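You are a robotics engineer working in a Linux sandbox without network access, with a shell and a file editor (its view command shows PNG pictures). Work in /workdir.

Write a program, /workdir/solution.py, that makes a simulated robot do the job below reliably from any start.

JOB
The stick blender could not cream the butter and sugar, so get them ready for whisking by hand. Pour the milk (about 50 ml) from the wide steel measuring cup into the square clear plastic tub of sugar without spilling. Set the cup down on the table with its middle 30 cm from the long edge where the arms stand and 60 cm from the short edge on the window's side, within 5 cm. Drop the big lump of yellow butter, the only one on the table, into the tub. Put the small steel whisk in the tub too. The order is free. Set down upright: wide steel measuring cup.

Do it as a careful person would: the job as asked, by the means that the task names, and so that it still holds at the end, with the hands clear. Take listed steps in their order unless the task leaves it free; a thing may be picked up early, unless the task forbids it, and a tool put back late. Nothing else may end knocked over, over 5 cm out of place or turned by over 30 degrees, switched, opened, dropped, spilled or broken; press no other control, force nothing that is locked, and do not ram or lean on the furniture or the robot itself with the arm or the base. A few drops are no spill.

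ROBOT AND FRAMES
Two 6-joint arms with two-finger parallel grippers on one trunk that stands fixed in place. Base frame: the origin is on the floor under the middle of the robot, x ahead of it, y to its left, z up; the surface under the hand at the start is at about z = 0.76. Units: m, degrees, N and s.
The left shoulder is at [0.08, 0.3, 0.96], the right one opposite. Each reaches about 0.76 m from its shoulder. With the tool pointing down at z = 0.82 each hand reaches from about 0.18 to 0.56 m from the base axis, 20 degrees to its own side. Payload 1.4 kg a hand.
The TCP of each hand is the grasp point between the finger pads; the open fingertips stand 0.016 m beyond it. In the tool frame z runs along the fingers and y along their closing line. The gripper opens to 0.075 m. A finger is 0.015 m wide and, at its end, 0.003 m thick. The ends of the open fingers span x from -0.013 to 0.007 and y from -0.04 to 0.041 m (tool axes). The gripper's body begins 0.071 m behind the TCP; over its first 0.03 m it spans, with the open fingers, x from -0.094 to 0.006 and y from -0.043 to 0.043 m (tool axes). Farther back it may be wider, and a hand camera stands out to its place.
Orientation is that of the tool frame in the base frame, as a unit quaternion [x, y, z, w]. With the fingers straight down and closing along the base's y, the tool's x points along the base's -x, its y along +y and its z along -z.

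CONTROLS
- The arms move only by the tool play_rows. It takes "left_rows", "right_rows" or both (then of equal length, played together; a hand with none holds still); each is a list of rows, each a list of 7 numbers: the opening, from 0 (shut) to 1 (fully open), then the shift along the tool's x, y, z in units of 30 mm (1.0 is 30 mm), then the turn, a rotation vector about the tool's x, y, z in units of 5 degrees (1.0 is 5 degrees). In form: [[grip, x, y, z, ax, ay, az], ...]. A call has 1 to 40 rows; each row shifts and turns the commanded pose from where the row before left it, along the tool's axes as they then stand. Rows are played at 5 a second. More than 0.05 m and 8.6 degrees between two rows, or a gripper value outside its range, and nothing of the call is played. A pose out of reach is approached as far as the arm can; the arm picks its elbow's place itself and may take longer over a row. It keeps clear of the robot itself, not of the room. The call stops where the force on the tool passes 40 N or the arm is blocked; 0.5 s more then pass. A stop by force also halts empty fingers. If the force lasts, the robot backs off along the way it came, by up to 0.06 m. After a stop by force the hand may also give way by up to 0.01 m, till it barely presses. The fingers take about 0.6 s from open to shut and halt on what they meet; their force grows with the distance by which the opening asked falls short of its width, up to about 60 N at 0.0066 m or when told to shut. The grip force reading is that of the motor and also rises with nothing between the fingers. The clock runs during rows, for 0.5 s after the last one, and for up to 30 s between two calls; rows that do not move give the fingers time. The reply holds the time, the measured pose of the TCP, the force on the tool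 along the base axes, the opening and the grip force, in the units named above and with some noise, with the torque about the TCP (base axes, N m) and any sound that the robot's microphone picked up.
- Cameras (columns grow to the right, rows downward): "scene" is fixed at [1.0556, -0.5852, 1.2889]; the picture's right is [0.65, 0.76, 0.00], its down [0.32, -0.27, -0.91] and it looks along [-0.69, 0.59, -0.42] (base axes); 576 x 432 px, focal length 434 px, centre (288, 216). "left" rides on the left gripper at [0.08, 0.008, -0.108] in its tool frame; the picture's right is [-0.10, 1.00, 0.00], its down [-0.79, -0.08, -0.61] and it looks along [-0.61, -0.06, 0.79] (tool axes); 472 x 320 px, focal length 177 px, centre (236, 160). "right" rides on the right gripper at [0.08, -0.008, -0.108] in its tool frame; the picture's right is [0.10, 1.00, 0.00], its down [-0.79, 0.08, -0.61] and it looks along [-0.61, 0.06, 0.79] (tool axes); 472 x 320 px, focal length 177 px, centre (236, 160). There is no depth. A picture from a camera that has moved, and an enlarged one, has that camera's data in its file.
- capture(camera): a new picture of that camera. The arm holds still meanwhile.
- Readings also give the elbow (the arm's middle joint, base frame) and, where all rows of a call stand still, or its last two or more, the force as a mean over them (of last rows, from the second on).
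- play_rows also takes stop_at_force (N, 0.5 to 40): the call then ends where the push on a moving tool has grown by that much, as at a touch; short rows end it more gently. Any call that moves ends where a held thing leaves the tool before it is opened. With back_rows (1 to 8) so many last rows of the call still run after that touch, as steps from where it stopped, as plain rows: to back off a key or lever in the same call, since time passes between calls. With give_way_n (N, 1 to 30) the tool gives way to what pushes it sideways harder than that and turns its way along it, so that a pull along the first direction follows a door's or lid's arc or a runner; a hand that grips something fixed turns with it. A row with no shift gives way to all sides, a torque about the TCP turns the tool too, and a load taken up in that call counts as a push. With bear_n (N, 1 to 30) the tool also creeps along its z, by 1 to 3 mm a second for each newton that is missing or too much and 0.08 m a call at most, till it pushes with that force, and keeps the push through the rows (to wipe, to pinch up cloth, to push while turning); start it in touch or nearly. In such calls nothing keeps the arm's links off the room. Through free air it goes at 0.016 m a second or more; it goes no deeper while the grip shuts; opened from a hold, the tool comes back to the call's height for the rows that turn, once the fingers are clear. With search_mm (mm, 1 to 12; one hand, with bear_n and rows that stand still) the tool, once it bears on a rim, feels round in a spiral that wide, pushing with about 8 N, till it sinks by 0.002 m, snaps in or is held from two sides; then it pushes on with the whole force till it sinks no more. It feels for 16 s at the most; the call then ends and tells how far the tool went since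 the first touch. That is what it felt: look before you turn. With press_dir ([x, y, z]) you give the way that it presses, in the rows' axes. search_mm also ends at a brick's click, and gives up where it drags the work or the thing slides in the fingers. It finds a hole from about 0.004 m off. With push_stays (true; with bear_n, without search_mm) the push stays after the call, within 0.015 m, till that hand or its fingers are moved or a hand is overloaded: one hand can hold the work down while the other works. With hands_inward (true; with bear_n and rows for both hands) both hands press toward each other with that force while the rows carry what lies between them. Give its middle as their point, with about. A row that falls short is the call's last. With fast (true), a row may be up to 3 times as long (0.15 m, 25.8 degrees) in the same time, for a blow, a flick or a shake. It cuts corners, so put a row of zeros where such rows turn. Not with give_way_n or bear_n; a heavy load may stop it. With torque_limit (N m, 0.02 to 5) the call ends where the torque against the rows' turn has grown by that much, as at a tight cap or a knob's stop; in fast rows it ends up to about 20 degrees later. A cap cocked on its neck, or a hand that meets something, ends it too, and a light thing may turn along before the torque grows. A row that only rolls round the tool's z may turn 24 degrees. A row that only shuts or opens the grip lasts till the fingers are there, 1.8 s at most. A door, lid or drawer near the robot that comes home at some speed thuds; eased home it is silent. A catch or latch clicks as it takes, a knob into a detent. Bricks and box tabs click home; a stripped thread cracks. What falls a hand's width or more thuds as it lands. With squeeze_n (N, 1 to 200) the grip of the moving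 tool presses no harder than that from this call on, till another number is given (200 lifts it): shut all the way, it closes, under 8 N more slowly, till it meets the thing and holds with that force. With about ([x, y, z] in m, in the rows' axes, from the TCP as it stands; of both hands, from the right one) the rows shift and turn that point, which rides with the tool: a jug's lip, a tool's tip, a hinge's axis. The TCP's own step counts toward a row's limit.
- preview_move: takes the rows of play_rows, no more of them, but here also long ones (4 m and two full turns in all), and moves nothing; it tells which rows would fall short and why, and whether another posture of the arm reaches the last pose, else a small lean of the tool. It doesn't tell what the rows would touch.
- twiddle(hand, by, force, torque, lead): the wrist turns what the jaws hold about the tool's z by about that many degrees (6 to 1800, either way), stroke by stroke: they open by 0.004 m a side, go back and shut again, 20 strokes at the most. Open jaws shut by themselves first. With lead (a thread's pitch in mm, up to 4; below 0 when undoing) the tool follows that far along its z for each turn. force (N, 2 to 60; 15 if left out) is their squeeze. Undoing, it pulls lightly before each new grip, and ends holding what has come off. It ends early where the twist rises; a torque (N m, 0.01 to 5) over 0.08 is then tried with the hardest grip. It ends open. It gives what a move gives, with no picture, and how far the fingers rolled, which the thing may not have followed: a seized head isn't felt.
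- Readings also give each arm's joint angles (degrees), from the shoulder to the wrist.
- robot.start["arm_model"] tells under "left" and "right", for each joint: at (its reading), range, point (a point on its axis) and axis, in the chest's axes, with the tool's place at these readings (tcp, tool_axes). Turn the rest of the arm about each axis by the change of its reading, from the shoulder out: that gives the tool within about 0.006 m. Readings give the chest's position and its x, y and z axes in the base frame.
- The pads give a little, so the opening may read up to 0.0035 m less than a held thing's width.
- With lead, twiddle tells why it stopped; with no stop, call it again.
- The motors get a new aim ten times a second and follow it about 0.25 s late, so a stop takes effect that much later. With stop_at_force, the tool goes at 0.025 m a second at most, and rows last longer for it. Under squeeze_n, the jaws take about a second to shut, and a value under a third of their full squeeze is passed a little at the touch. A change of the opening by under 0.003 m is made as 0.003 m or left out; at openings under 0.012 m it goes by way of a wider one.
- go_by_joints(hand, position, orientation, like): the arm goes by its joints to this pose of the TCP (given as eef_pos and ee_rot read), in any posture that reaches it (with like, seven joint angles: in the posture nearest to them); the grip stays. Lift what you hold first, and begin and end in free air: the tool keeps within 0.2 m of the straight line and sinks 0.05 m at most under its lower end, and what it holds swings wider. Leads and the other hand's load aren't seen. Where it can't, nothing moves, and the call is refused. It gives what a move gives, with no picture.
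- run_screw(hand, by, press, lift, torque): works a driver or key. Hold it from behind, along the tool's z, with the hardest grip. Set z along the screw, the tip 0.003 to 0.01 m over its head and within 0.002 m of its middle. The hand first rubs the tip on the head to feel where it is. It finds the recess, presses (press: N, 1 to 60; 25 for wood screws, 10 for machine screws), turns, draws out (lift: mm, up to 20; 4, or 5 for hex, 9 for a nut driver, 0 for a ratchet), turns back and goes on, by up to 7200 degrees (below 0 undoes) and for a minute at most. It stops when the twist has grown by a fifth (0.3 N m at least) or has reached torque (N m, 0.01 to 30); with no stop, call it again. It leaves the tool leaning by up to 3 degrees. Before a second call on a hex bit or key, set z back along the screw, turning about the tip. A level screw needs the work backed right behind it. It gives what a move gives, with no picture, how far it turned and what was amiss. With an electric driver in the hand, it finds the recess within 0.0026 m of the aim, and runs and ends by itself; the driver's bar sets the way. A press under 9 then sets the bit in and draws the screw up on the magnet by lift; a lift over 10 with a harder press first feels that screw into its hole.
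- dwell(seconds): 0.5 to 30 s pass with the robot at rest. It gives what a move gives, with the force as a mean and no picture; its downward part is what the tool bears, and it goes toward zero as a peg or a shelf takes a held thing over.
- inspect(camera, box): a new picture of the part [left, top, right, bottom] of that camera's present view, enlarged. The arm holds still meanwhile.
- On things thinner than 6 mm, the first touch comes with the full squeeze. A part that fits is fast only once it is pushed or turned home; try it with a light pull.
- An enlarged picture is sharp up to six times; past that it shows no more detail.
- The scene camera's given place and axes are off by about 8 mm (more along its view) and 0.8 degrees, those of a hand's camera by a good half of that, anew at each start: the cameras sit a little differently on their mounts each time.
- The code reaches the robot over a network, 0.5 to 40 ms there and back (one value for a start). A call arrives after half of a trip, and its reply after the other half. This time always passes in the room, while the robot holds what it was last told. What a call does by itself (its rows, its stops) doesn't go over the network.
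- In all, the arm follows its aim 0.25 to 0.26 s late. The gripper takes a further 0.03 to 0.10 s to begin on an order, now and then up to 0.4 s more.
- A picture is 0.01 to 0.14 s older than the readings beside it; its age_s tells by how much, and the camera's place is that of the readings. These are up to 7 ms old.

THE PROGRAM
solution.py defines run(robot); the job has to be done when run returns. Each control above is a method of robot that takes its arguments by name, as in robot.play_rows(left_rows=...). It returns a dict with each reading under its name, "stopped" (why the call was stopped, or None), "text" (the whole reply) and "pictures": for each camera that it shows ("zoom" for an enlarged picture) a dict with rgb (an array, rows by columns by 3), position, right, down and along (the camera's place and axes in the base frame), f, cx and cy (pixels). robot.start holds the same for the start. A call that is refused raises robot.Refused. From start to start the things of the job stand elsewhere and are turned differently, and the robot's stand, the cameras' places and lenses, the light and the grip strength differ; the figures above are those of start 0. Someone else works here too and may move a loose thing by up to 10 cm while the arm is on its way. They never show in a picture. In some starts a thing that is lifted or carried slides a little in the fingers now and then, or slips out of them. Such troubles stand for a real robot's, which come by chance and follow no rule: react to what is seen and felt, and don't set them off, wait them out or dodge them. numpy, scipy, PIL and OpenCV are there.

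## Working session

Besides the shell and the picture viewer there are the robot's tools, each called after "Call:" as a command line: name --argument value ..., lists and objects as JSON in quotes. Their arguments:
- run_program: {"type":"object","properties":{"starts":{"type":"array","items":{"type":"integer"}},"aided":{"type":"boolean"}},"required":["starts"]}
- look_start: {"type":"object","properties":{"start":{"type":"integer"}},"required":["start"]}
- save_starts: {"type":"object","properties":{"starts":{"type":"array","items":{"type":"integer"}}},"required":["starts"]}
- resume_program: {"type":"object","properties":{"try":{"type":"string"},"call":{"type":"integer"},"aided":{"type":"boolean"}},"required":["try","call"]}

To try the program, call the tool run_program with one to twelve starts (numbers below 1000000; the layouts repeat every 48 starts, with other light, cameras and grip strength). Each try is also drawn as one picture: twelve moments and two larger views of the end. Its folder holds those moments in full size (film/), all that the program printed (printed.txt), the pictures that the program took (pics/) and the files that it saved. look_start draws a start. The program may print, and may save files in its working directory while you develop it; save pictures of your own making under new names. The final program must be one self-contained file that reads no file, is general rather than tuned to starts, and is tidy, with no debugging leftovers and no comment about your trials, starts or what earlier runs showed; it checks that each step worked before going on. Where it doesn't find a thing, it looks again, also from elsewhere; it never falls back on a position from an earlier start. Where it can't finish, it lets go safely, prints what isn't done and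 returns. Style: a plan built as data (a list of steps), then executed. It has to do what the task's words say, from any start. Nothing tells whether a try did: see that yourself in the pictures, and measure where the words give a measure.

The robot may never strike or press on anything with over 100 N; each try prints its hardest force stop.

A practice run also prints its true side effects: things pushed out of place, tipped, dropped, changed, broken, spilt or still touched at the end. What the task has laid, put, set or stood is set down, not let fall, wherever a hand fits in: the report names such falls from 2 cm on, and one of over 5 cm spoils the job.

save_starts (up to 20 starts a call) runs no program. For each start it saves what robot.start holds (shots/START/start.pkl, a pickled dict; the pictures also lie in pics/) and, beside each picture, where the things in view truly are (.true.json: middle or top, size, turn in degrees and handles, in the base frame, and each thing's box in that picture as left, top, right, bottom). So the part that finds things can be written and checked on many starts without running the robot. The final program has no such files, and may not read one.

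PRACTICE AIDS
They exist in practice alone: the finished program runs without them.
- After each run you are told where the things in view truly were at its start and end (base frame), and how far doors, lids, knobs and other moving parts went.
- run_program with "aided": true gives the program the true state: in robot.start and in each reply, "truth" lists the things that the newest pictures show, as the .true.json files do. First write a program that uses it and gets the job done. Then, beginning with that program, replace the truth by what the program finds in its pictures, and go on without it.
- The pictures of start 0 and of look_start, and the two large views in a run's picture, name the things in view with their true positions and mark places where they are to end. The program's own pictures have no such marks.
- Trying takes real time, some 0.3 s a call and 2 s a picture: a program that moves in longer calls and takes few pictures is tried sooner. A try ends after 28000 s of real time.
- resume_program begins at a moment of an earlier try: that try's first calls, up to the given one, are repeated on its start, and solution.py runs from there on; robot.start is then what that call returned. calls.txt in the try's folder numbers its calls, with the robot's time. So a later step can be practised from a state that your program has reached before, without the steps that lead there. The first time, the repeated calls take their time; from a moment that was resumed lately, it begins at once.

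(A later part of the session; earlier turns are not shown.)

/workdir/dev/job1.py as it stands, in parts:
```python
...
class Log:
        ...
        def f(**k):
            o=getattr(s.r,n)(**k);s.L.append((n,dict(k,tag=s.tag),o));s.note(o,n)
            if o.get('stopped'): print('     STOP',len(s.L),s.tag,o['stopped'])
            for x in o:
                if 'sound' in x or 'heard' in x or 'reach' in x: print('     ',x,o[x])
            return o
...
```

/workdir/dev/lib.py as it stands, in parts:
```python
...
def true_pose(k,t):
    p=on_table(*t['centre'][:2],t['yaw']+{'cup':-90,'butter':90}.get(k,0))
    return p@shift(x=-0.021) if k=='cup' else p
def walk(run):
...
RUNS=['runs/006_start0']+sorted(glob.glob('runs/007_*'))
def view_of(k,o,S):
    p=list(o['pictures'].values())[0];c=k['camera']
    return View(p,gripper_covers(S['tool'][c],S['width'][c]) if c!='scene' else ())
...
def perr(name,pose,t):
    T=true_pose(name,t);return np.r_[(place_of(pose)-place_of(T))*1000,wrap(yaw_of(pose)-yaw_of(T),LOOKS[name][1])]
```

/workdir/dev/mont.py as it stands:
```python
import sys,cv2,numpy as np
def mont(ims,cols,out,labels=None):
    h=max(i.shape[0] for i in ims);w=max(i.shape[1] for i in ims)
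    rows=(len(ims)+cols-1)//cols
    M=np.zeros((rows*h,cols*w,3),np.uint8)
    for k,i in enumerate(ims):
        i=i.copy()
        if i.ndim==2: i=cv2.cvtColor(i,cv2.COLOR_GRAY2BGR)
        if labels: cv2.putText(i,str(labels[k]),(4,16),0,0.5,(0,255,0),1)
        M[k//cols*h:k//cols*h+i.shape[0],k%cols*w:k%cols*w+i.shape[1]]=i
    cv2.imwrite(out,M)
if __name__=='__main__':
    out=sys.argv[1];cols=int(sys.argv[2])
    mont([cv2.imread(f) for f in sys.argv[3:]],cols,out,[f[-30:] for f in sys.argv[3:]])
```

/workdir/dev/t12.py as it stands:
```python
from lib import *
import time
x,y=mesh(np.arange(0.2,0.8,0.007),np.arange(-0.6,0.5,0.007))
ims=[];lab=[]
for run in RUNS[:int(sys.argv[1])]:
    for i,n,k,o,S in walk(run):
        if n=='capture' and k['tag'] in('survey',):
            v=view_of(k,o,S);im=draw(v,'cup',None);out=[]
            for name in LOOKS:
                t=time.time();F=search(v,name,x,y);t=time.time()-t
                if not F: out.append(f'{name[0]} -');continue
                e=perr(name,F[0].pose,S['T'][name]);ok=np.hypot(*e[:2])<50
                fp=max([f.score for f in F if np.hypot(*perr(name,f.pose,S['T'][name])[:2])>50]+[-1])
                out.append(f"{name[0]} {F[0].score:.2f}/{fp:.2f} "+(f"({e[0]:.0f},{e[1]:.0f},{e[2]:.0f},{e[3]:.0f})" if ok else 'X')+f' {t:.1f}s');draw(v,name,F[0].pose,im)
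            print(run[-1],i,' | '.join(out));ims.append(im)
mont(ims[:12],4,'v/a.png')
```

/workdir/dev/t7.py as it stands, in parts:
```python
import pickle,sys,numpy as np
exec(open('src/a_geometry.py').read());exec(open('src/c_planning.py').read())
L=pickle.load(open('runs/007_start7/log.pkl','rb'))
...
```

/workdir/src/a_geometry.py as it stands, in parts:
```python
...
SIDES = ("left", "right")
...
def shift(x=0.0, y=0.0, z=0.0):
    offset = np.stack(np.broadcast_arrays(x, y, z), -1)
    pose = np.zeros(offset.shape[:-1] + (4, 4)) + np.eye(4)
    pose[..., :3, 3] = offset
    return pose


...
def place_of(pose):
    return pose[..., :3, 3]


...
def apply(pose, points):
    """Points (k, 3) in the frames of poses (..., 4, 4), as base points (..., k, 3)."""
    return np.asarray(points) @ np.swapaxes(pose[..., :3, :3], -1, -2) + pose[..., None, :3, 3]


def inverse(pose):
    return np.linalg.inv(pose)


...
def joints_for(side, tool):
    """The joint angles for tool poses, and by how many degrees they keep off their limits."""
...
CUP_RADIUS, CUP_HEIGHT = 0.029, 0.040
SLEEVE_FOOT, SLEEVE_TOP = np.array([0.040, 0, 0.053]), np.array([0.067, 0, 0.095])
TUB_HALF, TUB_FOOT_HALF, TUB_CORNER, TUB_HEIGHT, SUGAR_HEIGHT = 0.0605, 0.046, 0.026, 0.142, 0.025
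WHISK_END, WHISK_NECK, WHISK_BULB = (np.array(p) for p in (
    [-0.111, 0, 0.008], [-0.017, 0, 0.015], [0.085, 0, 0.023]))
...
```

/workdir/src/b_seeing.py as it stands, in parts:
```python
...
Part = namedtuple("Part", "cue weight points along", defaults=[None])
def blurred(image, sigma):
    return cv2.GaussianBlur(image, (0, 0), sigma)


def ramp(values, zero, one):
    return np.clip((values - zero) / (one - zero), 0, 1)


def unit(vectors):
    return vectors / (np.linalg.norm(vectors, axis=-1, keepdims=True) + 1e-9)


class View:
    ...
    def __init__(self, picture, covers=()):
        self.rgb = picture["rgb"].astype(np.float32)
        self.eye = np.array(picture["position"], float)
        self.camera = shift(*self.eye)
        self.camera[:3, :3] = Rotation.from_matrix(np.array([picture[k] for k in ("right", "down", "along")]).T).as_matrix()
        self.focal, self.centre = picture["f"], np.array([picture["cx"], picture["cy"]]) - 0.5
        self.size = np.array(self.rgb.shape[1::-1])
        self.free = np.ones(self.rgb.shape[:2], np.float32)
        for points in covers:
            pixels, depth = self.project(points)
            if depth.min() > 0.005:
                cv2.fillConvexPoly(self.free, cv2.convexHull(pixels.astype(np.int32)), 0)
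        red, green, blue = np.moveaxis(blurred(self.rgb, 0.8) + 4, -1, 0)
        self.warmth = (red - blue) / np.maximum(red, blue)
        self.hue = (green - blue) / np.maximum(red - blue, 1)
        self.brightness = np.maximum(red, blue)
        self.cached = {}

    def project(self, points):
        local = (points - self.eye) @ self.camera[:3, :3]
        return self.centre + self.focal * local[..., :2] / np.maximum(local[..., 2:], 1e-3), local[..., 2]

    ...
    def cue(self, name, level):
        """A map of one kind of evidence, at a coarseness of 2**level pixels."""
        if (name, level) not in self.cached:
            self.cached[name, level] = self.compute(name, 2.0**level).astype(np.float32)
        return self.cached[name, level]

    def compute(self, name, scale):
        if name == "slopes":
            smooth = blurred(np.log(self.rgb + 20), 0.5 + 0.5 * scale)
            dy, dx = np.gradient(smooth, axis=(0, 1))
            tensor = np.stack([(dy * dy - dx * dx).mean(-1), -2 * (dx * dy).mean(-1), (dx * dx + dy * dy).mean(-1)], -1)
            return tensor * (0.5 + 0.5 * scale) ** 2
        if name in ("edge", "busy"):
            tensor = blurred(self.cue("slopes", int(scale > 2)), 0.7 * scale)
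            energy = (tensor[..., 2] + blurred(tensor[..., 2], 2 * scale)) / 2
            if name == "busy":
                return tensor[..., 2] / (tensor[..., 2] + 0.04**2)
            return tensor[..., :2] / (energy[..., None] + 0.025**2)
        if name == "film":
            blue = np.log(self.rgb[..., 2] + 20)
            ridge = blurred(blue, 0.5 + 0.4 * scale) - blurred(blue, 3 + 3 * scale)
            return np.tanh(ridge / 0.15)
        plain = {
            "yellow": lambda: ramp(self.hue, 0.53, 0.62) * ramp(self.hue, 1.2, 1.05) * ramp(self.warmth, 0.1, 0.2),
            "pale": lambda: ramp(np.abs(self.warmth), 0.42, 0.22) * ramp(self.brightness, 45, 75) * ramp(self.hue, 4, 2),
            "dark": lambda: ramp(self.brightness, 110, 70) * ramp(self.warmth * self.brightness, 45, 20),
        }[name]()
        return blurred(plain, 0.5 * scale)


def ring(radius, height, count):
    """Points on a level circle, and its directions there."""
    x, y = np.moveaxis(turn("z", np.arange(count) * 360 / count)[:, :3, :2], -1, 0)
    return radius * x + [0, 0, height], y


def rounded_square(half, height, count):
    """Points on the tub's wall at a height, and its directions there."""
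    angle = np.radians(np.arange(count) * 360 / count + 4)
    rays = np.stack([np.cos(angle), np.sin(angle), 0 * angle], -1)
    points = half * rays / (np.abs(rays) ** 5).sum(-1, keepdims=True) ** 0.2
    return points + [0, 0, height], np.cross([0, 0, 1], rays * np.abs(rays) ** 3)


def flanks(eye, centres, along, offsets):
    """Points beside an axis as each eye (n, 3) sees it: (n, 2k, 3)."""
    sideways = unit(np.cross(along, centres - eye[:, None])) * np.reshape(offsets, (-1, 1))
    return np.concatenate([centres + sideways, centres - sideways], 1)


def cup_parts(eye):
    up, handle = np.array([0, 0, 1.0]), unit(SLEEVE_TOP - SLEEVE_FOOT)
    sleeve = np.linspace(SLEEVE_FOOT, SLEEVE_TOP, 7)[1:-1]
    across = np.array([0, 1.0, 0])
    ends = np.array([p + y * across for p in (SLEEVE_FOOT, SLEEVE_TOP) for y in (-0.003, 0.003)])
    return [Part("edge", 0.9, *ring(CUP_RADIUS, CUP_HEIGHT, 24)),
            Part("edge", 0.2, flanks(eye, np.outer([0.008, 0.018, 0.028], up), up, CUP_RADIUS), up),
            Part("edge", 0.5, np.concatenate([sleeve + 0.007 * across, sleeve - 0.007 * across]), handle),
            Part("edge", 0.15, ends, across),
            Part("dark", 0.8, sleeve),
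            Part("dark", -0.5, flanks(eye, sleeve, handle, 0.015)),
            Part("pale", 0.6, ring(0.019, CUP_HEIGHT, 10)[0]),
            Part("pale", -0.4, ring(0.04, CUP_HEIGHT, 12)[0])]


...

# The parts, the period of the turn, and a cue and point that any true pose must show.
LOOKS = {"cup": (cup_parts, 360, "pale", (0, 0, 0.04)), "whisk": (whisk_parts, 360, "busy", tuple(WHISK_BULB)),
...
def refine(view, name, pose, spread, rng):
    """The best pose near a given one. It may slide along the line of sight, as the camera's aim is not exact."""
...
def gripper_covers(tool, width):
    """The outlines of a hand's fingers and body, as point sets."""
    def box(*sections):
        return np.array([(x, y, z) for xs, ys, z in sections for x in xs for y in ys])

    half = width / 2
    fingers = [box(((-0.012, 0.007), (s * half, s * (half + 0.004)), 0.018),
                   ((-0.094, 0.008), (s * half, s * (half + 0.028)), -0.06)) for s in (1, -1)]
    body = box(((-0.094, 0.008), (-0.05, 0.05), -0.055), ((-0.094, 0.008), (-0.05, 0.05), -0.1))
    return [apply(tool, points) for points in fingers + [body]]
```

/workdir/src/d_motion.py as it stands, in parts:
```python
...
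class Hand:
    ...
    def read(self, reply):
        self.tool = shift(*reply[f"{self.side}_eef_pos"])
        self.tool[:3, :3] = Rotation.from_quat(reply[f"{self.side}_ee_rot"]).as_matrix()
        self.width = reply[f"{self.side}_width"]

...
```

```bash
cd /workdir; sleep 20; cat > dev/t13.py <<'E'
from lib import *
rows=[]
for run in RUNS:
    C=pickle.load(open(run+'/cams.pkl','rb'))
    for i,n,k,o,S in walk(run):
        if i in C and C[i][2]>0.55:
            c=k['camera'];v=view_of(k,o,S);R,t,q=C[i];T=shift(*t);T[:3,:3]=R
            tool=S['tool'][c];tt=T@inverse(v.camera)@tool
            j0=joints_for(c,tool)[0];dj=joints_for(c,tt)[0]-j0
            rv=np.degrees(Rotation.from_matrix(tool[:3,:3].T@tt[:3,:3]).as_rotvec())
            lean=np.degrees(np.arccos(-tool[2,2]))
            rows.append((run[-1],c,i,k['tag'],q,j0,dj,rv,(t-v.eye)*1000,(place_of(tt)-place_of(tool))*1000,lean))
for r in rows:
    if r[0] in sys.argv[1]: print(r[0],r[1][0],r[2],r[3][:9].ljust(9),f'{r[4]:.2f} lean {r[10]:3.0f}',r[5][3:].round(0),'dj',r[6],'rv',r[7],'tcp',r[9].round(0))
for c in SIDES:
  for tag in['survey','park','look','near']:
    A=np.array([np.r_[r[7],r[8],r[9]] for r in rows if r[1]==c and r[3].startswith(tag)]);print(c,tag,len(A),A.mean(0),A.std(0))
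E
python dev/t13.py 18
```

```text
1 l 2 survey    0.83 lean  12 [ 79.   4. -22.] dj [ 0.3 -0.6  1.   1.3  0.1 -1.2] rv [-0.8  1.5 -1.4] tcp [-8.  4. -2.]
1 l 4 survey    0.79 lean  28 [ 70.   5. -10.] dj [ 0.1 -1.1  2.5  0.3  0.2 -1.2] rv [-0.5  1.6 -1.1] tcp [-8.  4. -6.]
1 l 6 edge      0.83 lean  25 [72. -6. 13.] dj [-0.  -2.3  4.9 -1.5  0.1 -1.6] rv [ 0.1  1.1 -1.7] tcp [-9. -7. -8.]
1 l 8 park      0.82 lean  20 [72. -9. 25.] dj [ 1.1 -0.7  1.4  0.6 -0.3 -0.7] rv [ 0.4  1.1 -1.9] tcp [-9. -1. -5.]
1 r 10 survey    0.75 lean  12 [79. -4. 22.] dj [-4.1  2.4  0.1  1.6  1.  -1.4] rv [1.3 4.1 2.4] tcp [  2. -17. -10.]
1 r 12 survey    0.78 lean  28 [69. -5. 10.] dj [-1.7  6.6 -8.8  7.8  1.   1.4] rv [0.8 5.6 2.4] tcp [ 5. -7. -7.]
1 r 14 park      0.71 lean  20 [ 72.   9. -26.] dj [ 0.   4.7 -0.6  0.9  1.1  2.8] rv [-3.1  4.2  3.6] tcp [  4.   4. -15.]
1 r 16 look butt 0.56 lean  15 [60. 15. 92.] dj [-2.1  5.  -5.9  7.   1.9  0.2] rv [5.3 1.8 3.8] tcp [ 3. -8. -3.]
1 l 39 look cup  0.77 lean  30 [ 54.  23. -50.] dj [-0.1  0.2  0.8  1.4  0.4 -1.7] rv [-1.9  1.1 -0.7] tcp [-5.  6. -6.]
1 l 43 near cup  0.83 lean  30 [ 37.  21. -43.] dj [-0.3  0.2  0.6  1.5  0.4 -1.7] rv [-1.7  1.3 -0.6] tcp [-8.  5. -6.]
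8 l 2 survey    0.74 lean  12 [ 79.   4. -22.] dj [-0.9  1.6 -1.   0.2  2.5 -4.6] rv [-2.4 -0.3 -3.6] tcp [ 6. -3. -2.]
8 l 4 survey    0.77 lean  28 [ 70.   5. -11.] dj [-0.5  2.5 -3.9  2.6  1.8 -3.9] rv [-1.8  0.7 -3.4] tcp [ 4. -3.  1.]
8 l 6 edge      0.84 lean  26 [72. -6. 12.] dj [-1.  -0.6  2.4 -1.4  1.9 -4.9] rv [-1.3  0.8 -4. ] tcp [ 1. -6. -8.]
8 l 8 park      0.74 lean  20 [71. -9. 25.] dj [-1.9  0.4  0.9 -0.9  2.4 -5.8] rv [-1.4  1.3 -4.1] tcp [ 2. -5. -6.]
8 r 10 survey    0.65 lean  12 [79. -4. 22.] dj [-3.3 -0.6  1.4  0.6  2.  -0.6] rv [-0.7  2.1  2.6] tcp [ -4. -11.  -4.]
8 r 12 survey    0.78 lean  28 [70. -5. 11.] dj [-1.5  0.2  0.   2.1  1.8  1.5] rv [-0.6  2.6  2.7] tcp [-6. -7. -4.]
8 r 14 park      0.66 lean  20 [ 71.   8. -25.] dj [-4.5  3.6 -0.8  0.2  4.3 -1.9] rv [-3.7  0.7  2.8] tcp [  3. -10.  -9.]
8 r 20 near butt 0.60 lean   0 [ 41.   0. -56.] dj [-2.8  0.5  0.   1.3  0.4  0.1] rv [-1.7  0.6  2.9] tcp [  3. -16.  -2.]
8 l 39 look cup  0.74 lean  15 [61.  0. -2.] dj [-1.1  1.9 -2.1  1.1  2.8 -4.8] rv [-2.5  0.6 -3.7] tcp [ 3. -5. -3.]
8 l 43 near cup  0.70 lean  16 [45.  1. -2.] dj [-1.2  2.  -2.7  1.5  2.7 -4.7] rv [-2.4  0.7 -3.5] tcp [ 2. -7. -3.]
8 l 55 left cup  0.67 lean  15 [ 59. -13.  58.] dj [-1.6  0.9 -0.4 -0.1  3.  -5.1] rv [-0.9  2.7 -3.6] tcp [-4. -3. -4.]
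8 r 97 look whis 0.70 lean   1 [ 70.   0. -58.] dj [-2.4  1.9 -2.7  2.5  2.   0.5] rv [-2.5 -0.8  3. ] tcp [-1. -9. -1.]
8 r 101 near whis 0.71 lean   1 [ 47.  -0. -55.] dj [-2.6  1.4 -2.1  2.   1.8  0.3] rv [-2.1 -0.7  2.9] tcp [  0. -12.  -2.]
left survey 18 [-0.6  0.7 -1.7 -0.2 -3.6 -0.5 -0.6 -0.  -1.9] [0.8 1.1 1.7 4.1 5.4 2.2 4.4 3.7 2.7]
left park 9 [ 0.2  0.7 -2.2 -1.  -5.2 -2.2 -1.8 -2.5 -3.5] [0.8 1.1 1.7 3.9 6.2 2.1 3.7 3.7 3.4]
left look 8 [-0.9  0.5 -1.9 -2.5 -4.  -2.3 -1.4 -0.4 -3.3] [0.9 1.  1.7 2.9 4.5 1.2 2.7 3.4 2.7]
left near 6 [-1.1  0.7 -2.4 -2.6 -5.7 -2.6 -1.2 -1.  -4.1] [0.8 1.2 1.6 3.6 5.2 0.7 3.9 3.8 2.4]
right survey 17 [ 0.6  0.9 -0.3  4.  -6.2 -1.4  2.8 -7.  -3.3] [1.  2.2 2.2 3.9 3.8 3.4 4.  4.  4.5]
right park 7 [-1.1  0.6  0.   6.6 -8.4 -7.   5.7 -6.2 -8. ] [1.5 2.1 2.5 3.1 5.7 1.9 3.1 5.6 5.1]
right look 12 [ 0.5  0.7 -1.2  3.8 -4.3 -2.7  1.  -4.1 -3.8] [1.9 1.3 2.4 7.8 5.1 3.8 5.  4.7 3.5]
right near 11 [-0.3  0.5 -0.7  4.5 -2.8 -1.2  2.5 -3.6 -2. ] [2.  1.5 2.1 5.8 6.9 5.5 2.  6.9 4.5]
```

```bash
cd /workdir; cat >> dev/lib.py <<'E'
def true_views(runs=None,qmin=0.55):
    for run in runs or RUNS:
        C=pickle.load(open(run+'/cams.pkl','rb'))
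        for i,n,k,o,S in walk(run):
            j=i-(n=='inspect')
            if n in('capture','inspect') and j in C and C[j][2]>qmin:
                v=view_of(k,o,S);R,t,q=C[j];v.camera=shift(*t);v.camera[:3,:3]=R;v.eye=np.array(t);yield run,i,n,k,v,S
def crop(v,name,pose,size=300,rad=None,marks=True):
    rad=rad or {'cup':.075,'butter':.05,'whisk':.14,'tub':.12}[name]
    c=apply(pose,[{'cup':(0.015,0,.04),'butter':(0,0,.028),'whisk':(0,0,.01),'tub':(0,0,.08)}[name]])[0];u,z=v.project(c);s=size/2/(v.focal*rad/max(z,.05))
    M=np.array([[s,0,size/2-s*u[0]],[0,s,size/2-s*u[1]]]);im=cv2.warpAffine((v.rgb[...,::-1]*(0.6+0.4*v.free[...,None])).astype('u1'),M,(size,size),flags=cv2.INTER_CUBIC)
    if marks:
      for p in LOOKS[name][0](apply(inverse(pose),[v.eye])):
        if p.along is None and marks<2: continue
        for w in v.project(apply(pose,p.points).reshape(-1,3))[0]: cv2.circle(im,tuple(np.clip(M@np.r_[w,1],-999,9999).round().astype(int).tolist()),1,(0,255,0) if p.along is not None else (255,0,0) if p.weight>0 else (0,0,255),-1)
    return im
E
cat > dev/t14.py <<'E'
from lib import *
ims=[];lab=[];rng=np.random.default_rng(0);E={}
for run,i,n,k,v,S in true_views():
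    w=k['tag'].split()
    if n=='inspect' or (w[0]=='survey' and i in(4,12)):
        name=w[1] if n=='inspect' else 'tub';T=true_pose(name,S['T'][name]);f=refine(v,name,T,0.005,rng);e=perr(name,f.pose,S['T'][name])
        E.setdefault(name,[]).append(np.r_[e,f.score])
        if name in sys.argv[1]: ims.append(crop(v,name,f.pose));lab.append(f'{run[-1]} {i} {f.score:.2f} {e.round(0)}')
for k in E: print(k,len(E[k]),np.mean(E[k],0),np.std(E[k],0))
mont(ims[:24],6,'v/a.png',lab)
E
python dev/t14.py butter,whisk,cup
```

```text
tub 17 [-15.    2.   12.8   0.4   2.3] [ 2.9 10.4  2.9  1.6  0.1]
cup 10 [-1.5 -2.  -1.  -0.6  2.7] [4.8 1.5 4.5 2.2 0.3]
butter 4 [ 0.3 -1.  -6.  -4.9  1.7] [0.5 1.7 3.2 6.3 0.2]
whisk 6 [ 3.6 -0.4  0.6 -0.6  1.7] [1.9 2.1 2.7 2.2 0.2]
```

View /workdir/v/a.png

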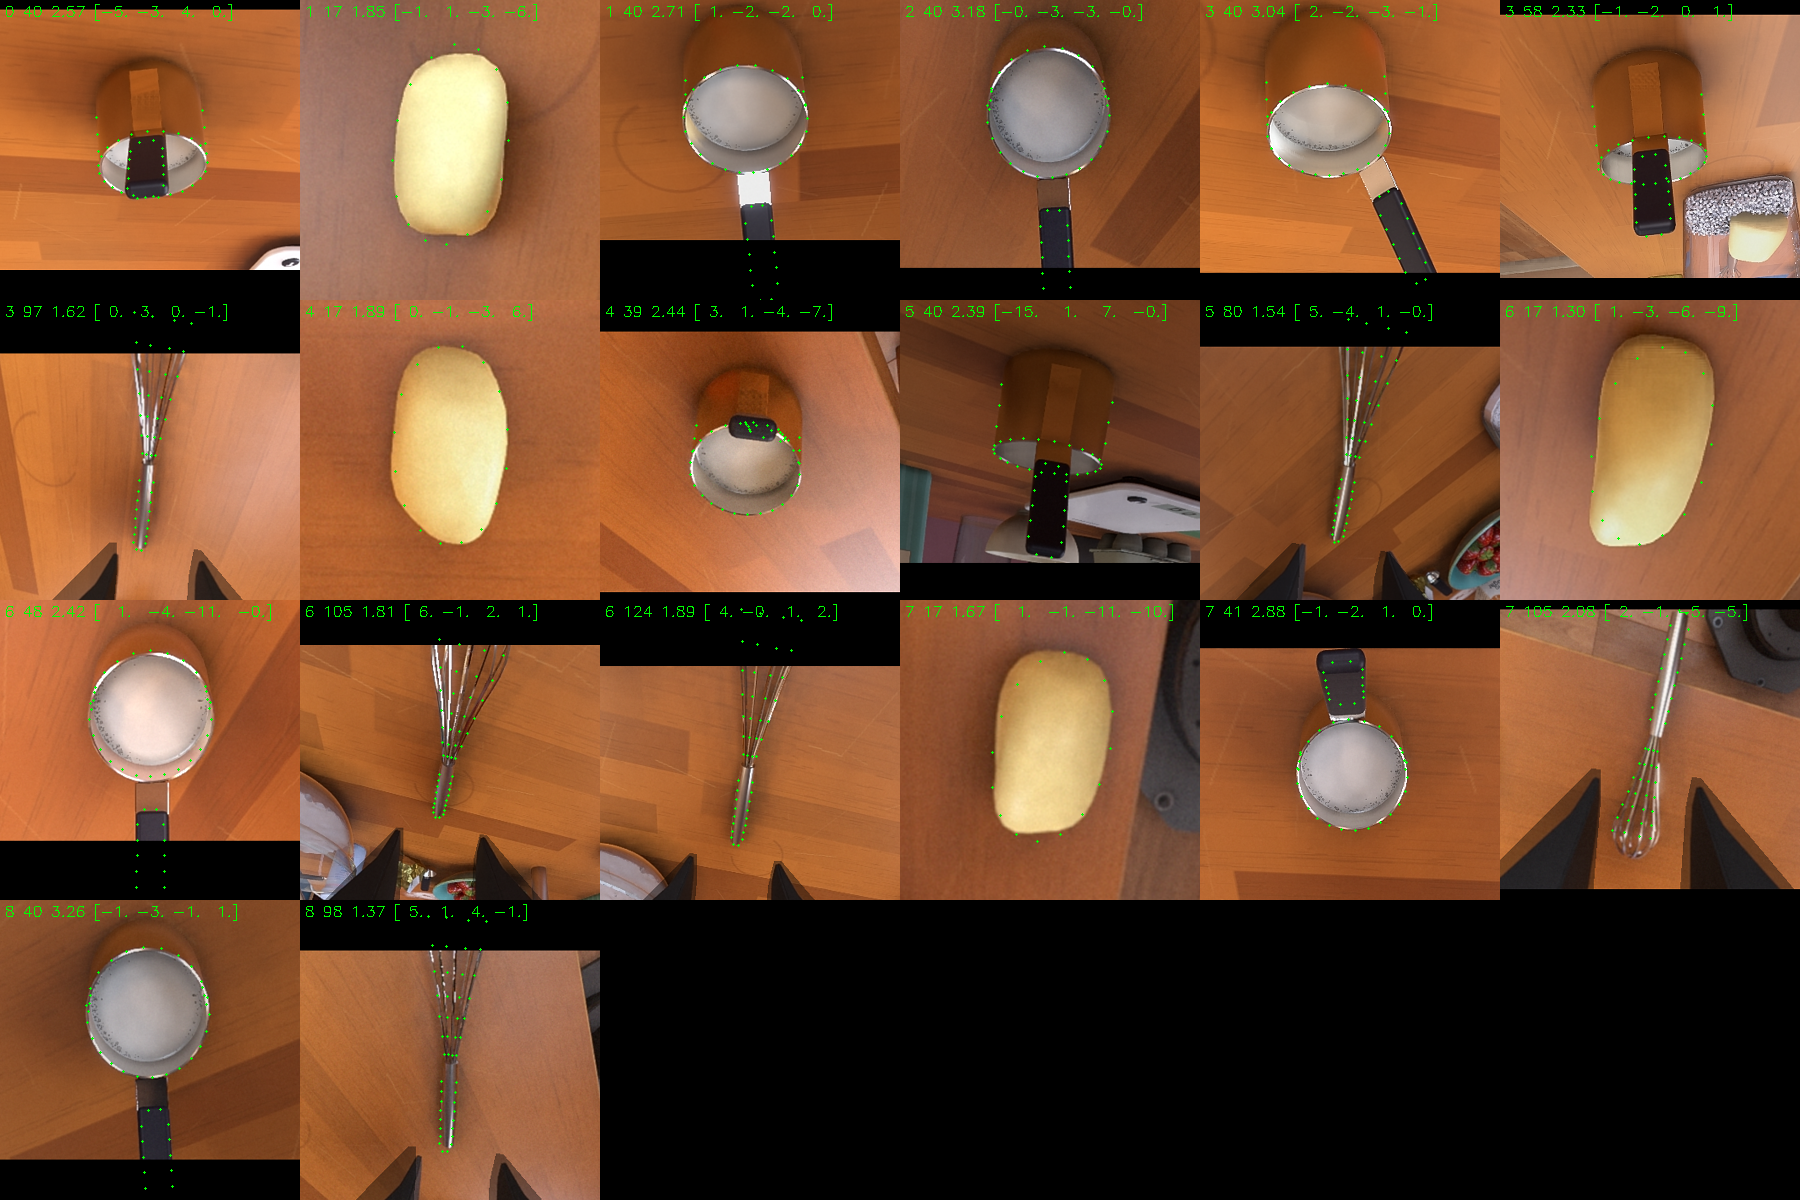

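```bash
cd /workdir; cat > dev/t15.py <<'E'
from lib import *
V=[(v,true_pose('tub',S['T']['tub']),run,i) for run,i,n,k,v,S in true_views() if n=='capture' and i in(4,12)]
ims=[crop(v,'tub',T,450,0.1) for v,T,_,_ in V[:8]];mont(ims,4,'v/a.png')
def sq(half,height,p,count=48):
    a=np.radians(np.arange(count)*360/count+4);r=np.stack([np.cos(a),np.sin(a),0*a],-1)
    return half*r/(np.abs(r)**p).sum(-1,keepdims=True)**(1/p)+[0,0,height]
for p in (4,5,6,8):
  print('p',p)
  for z in (.125,.13,.135,.14,.145,.15):
    print(z,np.array([100*np.mean([v.at(v.cue('film',0),apply(T,sq(h,z,p))).mean() for v,T,_,_ in V]) for h in np.arange(.052,.069,.002)]))
print(truth:=[S['T'] for *_,S in walk(RUNS[0])][20])
E
python dev/t15.py
```

```text
p 4
0.125 [15.8 20.8 24.2 25.7 23.7 18.9 14.6 10.9  8. ]
0.13 [10.  19.  32.  49.  64.9 74.1 71.  50.8 26.6]
0.135 [15.1 36.9 57.4 72.6 81.7 87.8 87.9 75.8 49.7]
0.14 [10.3 30.  53.5 73.6 82.7 82.7 76.6 59.9 34.1]
0.145 [ 9.4 15.  24.6 38.5 50.3 50.2 34.6 14.5  1.6]
0.15 [  8.6   5.7   0.2  -5.5 -10.2 -12.7 -13.5 -11.5  -9.3]
p 5
0.125 [17.3 22.  25.  25.8 22.1 16.4 12.2  9.2  6.6]
0.13 [12.3 22.  36.1 54.1 69.4 75.4 65.9 40.5 17.9]
0.135 [22.2 43.6 62.7 76.1 84.  88.9 85.4 66.5 37.3]
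0.14 [15.6 37.3 60.4 77.8 83.5 81.2 71.7 51.2 24.3]
0.145 [10.7 17.  27.9 42.9 51.9 45.7 27.3  8.6 -2.4]
0.15 [  7.7   4.3  -1.5  -7.7 -11.9 -13.5 -13.6 -11.2  -9.4]
p 6
0.125 [17.9 22.6 25.3 25.3 20.7 14.9 11.2  8.4  5.9]
0.13 [13.7 24.  38.8 56.9 71.1 73.7 60.8 35.1 14.6]
0.135 [26.1 46.8 65.  77.7 85.  88.3 81.4 59.3 31.6]
0.14 [19.3 41.4 63.5 78.9 83.1 79.1 67.6 45.6 19.2]
0.145 [11.6 18.4 30.2 44.8 50.5 41.9 23.7  6.2 -4.3]
0.15 [  7.1   3.5  -2.7  -8.7 -12.5 -13.8 -13.5 -11.2 -10. ]
p 8
0.125 [18.6 23.1 25.3 24.2 19.2 13.6 10.3  7.7  5.2]
0.13 [15.5 26.3 41.6 59.1 70.9 69.6 55.  31.  12.8]
0.135 [29.9 49.5 67.  78.8 85.1 85.7 74.8 52.9 27.5]
0.14 [23.6 45.1 65.5 79.1 81.6 75.5 62.4 40.  14.9]
0.145 [12.8 20.3 32.6 45.  47.2 38.4 20.5  4.1 -6. ]
0.15 [  6.4   2.4  -4.   -9.6 -12.9 -14.1 -13.4 -11.6 -10.8]
{'butter': {'name': 'butter piece', 'centre': [0.394, 0.04, 0.789], 'size': [0.037, 0.055, 0.058], 'yaw': -161.0, 'tilt': 0, 'foot_top_z': [0.76, 0.818]}, 'tub': {'name': 'clear plastic tub', 'centre': [0.621, -0.011, 0.831], 'size': [0.121, 0.121, 0.142], 'yaw': 4.0, 'tilt': 0, 'foot_top_z': [0.76, 0.902]}, 'cup': {'name': 'wide steel measuring cup', 'centre': [0.411, 0.188, 0.808], 'size': [0.058, 0.1, 0.097], 'yaw': -75.0, 'tilt': 0, 'foot_top_z': [0.76, 0.857]}, 'whisk': {'name': 'small steel whisk', 'centre': [0.602, -0.268, 0.783], 'size': [0.222, 0.046, 0.048], 'yaw': -1.0, 'tilt': 1, 'foot_top_z': [0.758, 0.808]}}
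```

View /workdir/v/a.png

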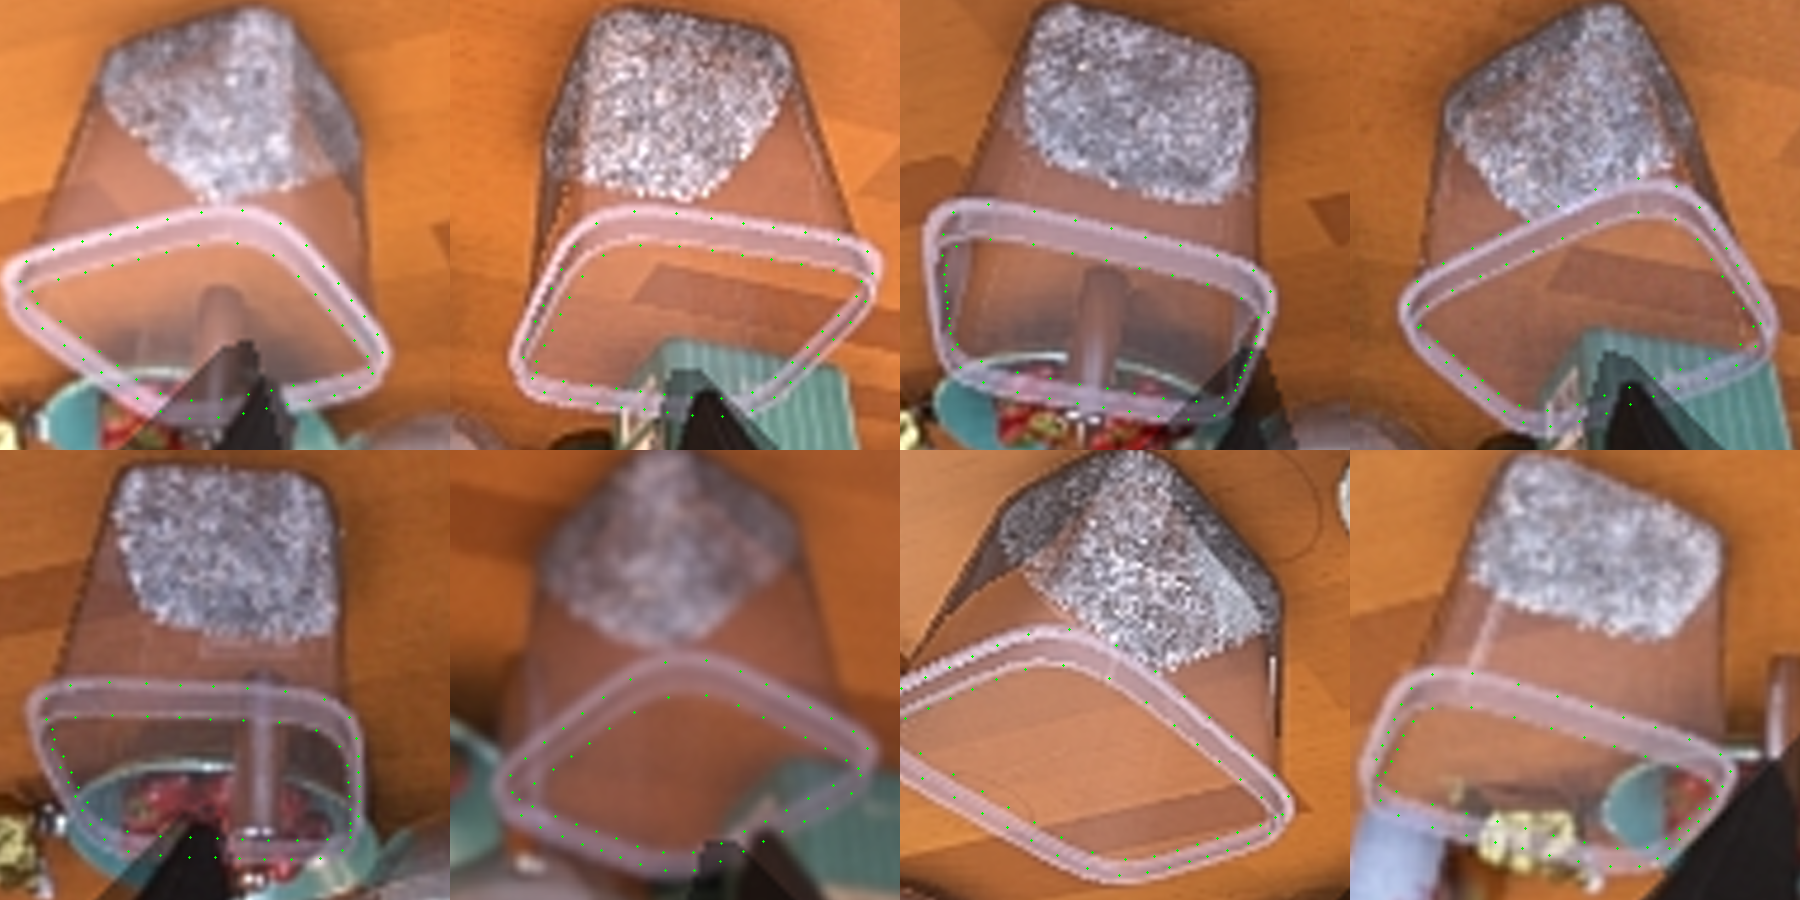

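```bash
cd /workdir; python - <<'E'
import re
s=open('src/b_seeing.py').read()
a=s.index('        red, green, blue = np.moveaxis');b=s.index('    def project')
s=s[:a]+'''        red, green, blue = np.moveaxis(blurred(self.rgb, 0.8) + 4, -1, 0)
        self.brightness = np.maximum(red, blue)
        self.warmth = (red - blue) / self.brightness
        self.hue = (green - blue) / np.maximum(red - blue, 1)
        self.cached = {}

'''+s[b:]
a=s.index('    def compute');b=s.index('def ring')
s=s[:a]+'''    def compute(self, name, scale):
        if name == "slopes":
            dy, dx = np.gradient(blurred(np.log(self.rgb + 20), 0.6 + 0.4 * scale), axis=(0, 1))
            tensor = np.stack([dy * dy - dx * dx, -2 * dx * dy, dx * dx + dy * dy], -1).mean(-2)
            return tensor * (0.6 + 0.4 * scale) ** 2
        if name in ("edge", "busy"):
            tensor = blurred(self.cue("slopes", int(scale > 2)), 0.6 * scale)
            energy = tensor[..., 2]
            grain = 4 * np.percentile(energy, 25) + 0.012**2
            if name == "busy":
                return energy / (energy + 3 * grain)
            return tensor[..., :2] / ((energy + blurred(energy, 2 * scale)) / 2 + grain)[..., None]
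        if name == "film":
            blue = np.log(self.rgb[..., 2] + 20)
            return np.tanh((blurred(blue, 0.5 + 0.4 * scale) - blurred(blue, 5 + 3 * scale)) / 0.2)
        hue, warmth, brightness = self.hue, self.warmth, self.brightness
        if name == "wood":
            likeness = ramp(hue, 0.0, 0.1) * ramp(hue, 0.6, 0.53) * ramp(warmth, 0.1, 0.22) * ramp(brightness, 55, 80)
        elif name == "yellow":
            likeness = ramp(hue, 0.53, 0.62) * ramp(hue, 1.2, 1.05) * ramp(warmth, 0.1, 0.2)
        elif name == "pale":
            likeness = ramp(np.abs(warmth), 0.42, 0.22) * ramp(brightness, 45, 75) * ramp(hue * np.maximum(warmth, 0.01), 0.3, 0.15)
        else:
            likeness = ramp(brightness, 110, 70) * ramp(warmth * brightness, 45, 20)
        return blurred(likeness, 0.5 * scale)


'''+s[b:]
a=s.index('def cup_parts');b=s.index('# The parts, the period')
s=s[:a]+'''def silhouette(eye, middle, axes, count):
    """The outline of a rounded block as each eye sees it: offsets from its middle, and directions."""
    ray = unit(middle - eye)[:, None]
    inward = unit(ray @ np.linalg.inv(axes))
    first = unit(np.cross(inward, [0.01, 0.02, 1]))
    cos, sin = ring(1, 0, count)[0].T[:2, :, None]
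    normal = cos * first + sin * np.cross(inward, first)
    offsets = normal / np.sqrt(np.abs(normal) + 1e-9) / (np.abs(normal) ** 1.5).sum(-1, keepdims=True) ** (1 / 3)
    return offsets @ axes, np.cross(normal @ np.linalg.inv(axes).T, ray)


def cup_parts(eye):
    up, across, handle = np.array([0, 0, 1.0]), np.array([0, 1.0, 0]), unit(SLEEVE_TOP - SLEEVE_FOOT)
    sleeve = np.linspace(SLEEVE_FOOT, SLEEVE_TOP, 7)[1:-1]
    block = np.array([0.0255 * handle, 0.0072 * across, 0.0038 * np.cross(handle, across)])
    outline, along = silhouette(eye, sleeve[2], block, 16)
    return [Part("edge", 0.9, *ring(CUP_RADIUS - 0.0003, CUP_HEIGHT, 24)),
            Part("edge", 0.25, flanks(eye, np.outer([0.008, 0.018, 0.028], up), up, CUP_RADIUS), up),
            Part("edge", 0.6, sleeve[2] + outline, along),
            Part("dark", 0.8, sleeve),
            Part("dark", -0.5, flanks(eye, sleeve, handle, 0.014)),
            Part("pale", 0.6, ring(0.019, CUP_HEIGHT, 10)[0]),
            Part("pale", -0.4, ring(0.04, CUP_HEIGHT, 12)[0])]


def whisk_parts(eye):
    axis = unit(WHISK_BULB - WHISK_END)
    handle = np.linspace(WHISK_END, WHISK_NECK, 10)[1:-1]
    wires = np.linspace(WHISK_NECK, WHISK_BULB, 8)[1:]
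    spread = np.linspace(0.004, 0.021, 8)[1:]
    fan = np.concatenate([flanks(eye, wires, axis, share * spread) for share in (0.9, 0.35)], 1)
    beside = np.concatenate([flanks(eye, handle[::2], axis, 0.019), flanks(eye, wires, axis, spread + 0.013)], 1)
    beyond = flanks(eye, np.array([WHISK_END - 0.012 * axis, WHISK_BULB + 0.04 * axis]), axis, 0.004)
    tip = flanks(eye, WHISK_BULB + np.outer([0.022, 0.016], axis), axis, [0.005, 0.013])
    return [Part("edge", 0.8, flanks(eye, handle, axis, 0.006), axis),
            Part("edge", 1.2, fan, fan - (WHISK_NECK - 0.02 * axis)),
            Part("edge", 0.15, WHISK_END + np.outer([-0.003, 0.003], [0, 1, 0]), np.array([0, 1.0, 0])),
            Part("busy", 0.4, tip), Part("busy", -0.8, beside), Part("busy", -0.3, beyond),
            Part("wood", 1.0, beside)]


def butter_parts(eye):
    middle = np.array([0, 0, 0.027])
    outline, along = silhouette(eye, middle, np.diag([0.027, 0.0165, 0.028]), 20)
    return [Part("yellow", 1.4, middle + np.concatenate([0.8 * outline, 0.35 * outline[:, ::4]], 1)),
            Part("yellow", -1.0, middle + 1.25 * outline),
            Part("edge", 0.7, middle + outline, along),
            Part("busy", -0.5, middle + 0.35 * outline[:, ::4])]


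def tub_parts(eye):
    return [Part("edge", 0.5, *rounded_square(TUB_HALF, 0.130, 32)),
            Part("edge", 0.5, *rounded_square(0.0595, TUB_HEIGHT, 32)),
            Part("film", 1.2, rounded_square(0.0615, 0.136, 32)[0]),
            Part("pale", 0.6, np.concatenate([rounded_square(0.036, z, 12)[0] for z in (0.008, 0.022)])),
            Part("wood", 0.4, rounded_square(0.07, 0.0, 12)[0])]


'''+s[b:]
s=s.replace("(s * half, s * (half + 0.004)), 0.018)","(s * (half - 0.002), s * (half + 0.004)), 0.018)")
open('src/b_seeing.py','w').write(s)
s=open('src/a_geometry.py').read();s=s.replace("0.0605, 0.046, 0.026","0.064, 0.048, 0.026");open('src/a_geometry.py','w').write(s)
E
python dev/t14.py butter,whisk,cup; python dev/t12.py 9 | sed 's/ [0-9.]*s//g'
```

```text
tub 17 [-1.1 -1.6  2.1  0.4  2.9] [2.5 2.4 3.  1.4 0.1]
cup 10 [-2.4 -2.1  1.6  0.2  2.7] [3.6 1.8 2.4 1.1 0.3]
butter 4 [ 0.2 -2.2 -1.6 -5.2  1.8] [1.4 2.3 2.5 7.4 0.2]
whisk 6 [ 2.4 -0.3  0.1 -0.1  2.8] [2.  3.4 3.  2.4 0.3]
0 2 c 2.55/-1.00 (-7,-8,27,-2) | w 2.74/2.58 (-13,2,27,-4) | b 1.56/-1.00 (-4,5,27,5) | t 2.17/2.17 X
0 4 c 1.27/1.27 X | w 2.90/2.90 X | b 0.82/-1.00 (23,-4,-1,-19) | t 2.96/-1.00 (8,-5,13,-3)
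0 10 c 2.17/-1.00 (0,17,-4,-1) | w 2.45/2.45 X | b 1.45/-1.00 (-0,9,2,87) | t 2.14/2.14 X
0 12 c 2.46/-1.00 (-2,2,2,8) | w 2.81/2.30 (-23,0,-3,-0) | b 0.87/-1.00 (6,8,-11,-50) | t 2.87/-1.00 (1,2,5,2)
1 2 c 3.16/-1.00 (10,-14,3,-2) | w 2.85/2.85 X | b 1.83/-1.00 (-8,11,30,15) | t 2.20/2.20 X
1 4 c 2.61/1.41 (17,-17,-8,-2) | w 2.81/2.81 X | b 1.95/-1.00 (6,9,21,7) | t 3.03/-1.00 (4,-7,15,-3)
1 10 c 2.80/-1.00 (7,21,17,7) | w 3.22/-1.00 (26,11,-3,2) | b 1.71/-1.00 (18,26,12,52) | t 1.73/1.73 X
1 12 c 2.31/1.01 (17,18,-3,4) | w 2.43/2.43 X | b 1.39/-1.00 (29,16,-7,-3) | t 2.74/1.94 (-1,13,32,3)
2 2 c 2.75/1.56 (-13,5,5,-5) | w 2.60/2.60 X | b 1.92/-1.00 (-28,21,1,4) | t 2.08/2.08 X
2 4 c 1.59/1.59 X | w 2.67/2.33 (-8,6,-20,-2) | b 1.83/-1.00 (-9,8,-18,-10) | t 2.69/2.06 (-7,3,-10,-3)
2 10 c 2.32/-1.00 (-30,-1,-4,-1) | w 3.00/3.00 X | b 1.49/-1.00 (-17,4,-1,24) | t 1.99/1.99 X
2 12 c 2.49/-1.00 (-30,-19,1,5) | w 2.15/2.15 X | b 0.66/0.66 X | t 2.69/-1.00 (-14,-0,-17,1)
3 2 c 2.51/1.62 (-1,-5,-2,2) | w 2.49/2.49 X | b 1.85/-1.00 (-19,13,22,11) | t 2.91/-1.00 (7,-19,-11,-4)
3 4 c 3.22/-1.00 (0,0,1,-0) | w 2.59/2.59 X | b 1.97/-1.00 (-0,4,3,5) | t 2.94/-1.00 (-2,0,0,-1)
3 10 c 2.71/1.45 (12,-6,31,-4) | w 2.67/2.67 X | b 1.65/-1.00 (23,9,18,46) | t 2.52/2.52 X
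3 12 c 2.48/1.34 (18,10,24,-4) | w 2.65/2.65 X | b 1.43/-1.00 (24,25,1,55) | t 2.86/-1.00 (13,5,17,0)
4 2 c 3.06/-1.00 (2,-7,10,-2) | w 2.86/2.78 (-1,-9,5,5) | b 2.04/-1.00 (4,-0,3,-5) | t 2.25/2.25 X
4 4 c 1.70/1.70 X | w 2.22/2.22 X | b 0.22/0.22 X | t 2.84/-1.00 (1,1,10,2)
4 10 c 2.15/-1.00 (-7,1,-0,-1) | w 2.91/2.46 (-7,1,-1,2) | b 1.91/-1.00 (-3,7,-5,9) | t 2.89/-1.00 (-4,1,-6,2)
4 12 c 1.10/1.10 X | w 2.31/2.31 X | b 0.63/0.63 X | t 2.81/-1.00 (-2,-3,-4,3)
5 2 c 2.50/-1.00 (-16,-6,24,1) | w 2.38/2.38 X | b 1.52/-1.00 (5,-10,1,2) | t 2.20/2.20 X
5 4 c 1.97/-1.00 (1,-9,3,-93) | w 2.16/2.16 X | b 1.75/-1.00 (-1,-6,5,-1) | t 2.85/-1.00 (-6,6,21,2)
5 10 c 2.46/1.26 (3,-4,14,-2) | w 2.27/2.27 X | b 1.80/-1.00 (1,10,-4,-8) | t 2.74/-1.00 (21,1,-14,-4)
5 12 c 2.49/2.23 (13,21,0,-3) | w 2.67/2.12 (19,-5,-12,-2) | b 1.91/-1.00 (-1,10,1,-7) | t 2.92/-1.00 (-3,3,3,-2)
6 2 c 1.68/1.57 (5,-17,6,-36) | w 2.89/2.65 (-46,3,41,-11) | b 1.55/-1.00 (-37,21,42,12) | t 2.20/2.20 X
6 4 c 2.47/-1.00 (18,-2,-5,-6) | w 3.02/3.02 X | b 0.29/0.29 X | t 2.88/2.21 (-14,-9,20,-4)
6 10 c 2.19/1.44 (6,-3,18,-8) | w 2.22/2.22 X | b 1.92/-1.00 (-12,8,6,31) | t 2.12/2.12 X
6 12 c 2.05/-1.00 (11,40,-18,4) | w 2.10/2.10 X | b 0.93/0.93 X | t 2.79/-1.00 (-1,-3,5,-5)
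7 2 c 2.99/-1.00 (-13,-3,9,-2) | w 2.45/2.45 X | b 1.90/-1.00 (-19,16,17,11) | t 2.49/-1.00 (-4,-34,-9,-5)
7 4 c 1.64/1.64 X | w 2.81/2.81 X | b 1.06/1.06 X | t 2.99/-1.00 (-10,-3,0,-2)
7 10 c 1.94/1.94 X | w 2.69/2.37 (12,-10,-29,165) | b 1.66/-1.00 (18,31,1,-41) | t 1.94/1.94 X
7 12 c 1.86/1.86 X | w 2.20/2.20 X | b 0.22/0.22 X | t 2.75/-1.00 (-2,8,30,-2)
8 2 c 2.94/-1.00 (-12,-14,3,-4) | w 2.70/2.70 X | b 1.99/-1.00 (-33,8,18,-11) | t 2.94/-1.00 (-38,-9,18,-2)
8 4 c 1.19/1.19 X | w 2.87/2.87 X | b 1.28/1.28 X | t 3.04/2.38 (-26,2,11,-6)
8 10 c 2.72/-1.00 (0,12,-3,7) | w 2.19/2.19 X | b 1.81/-1.00 (7,4,-4,0) | t 2.80/-1.00 (13,15,6,2)
8 12 c 2.88/1.80 (9,0,-4,7) | w 2.49/2.49 X | b 0.24/0.24 X | t 2.92/-1.00 (9,5,13,3)
```

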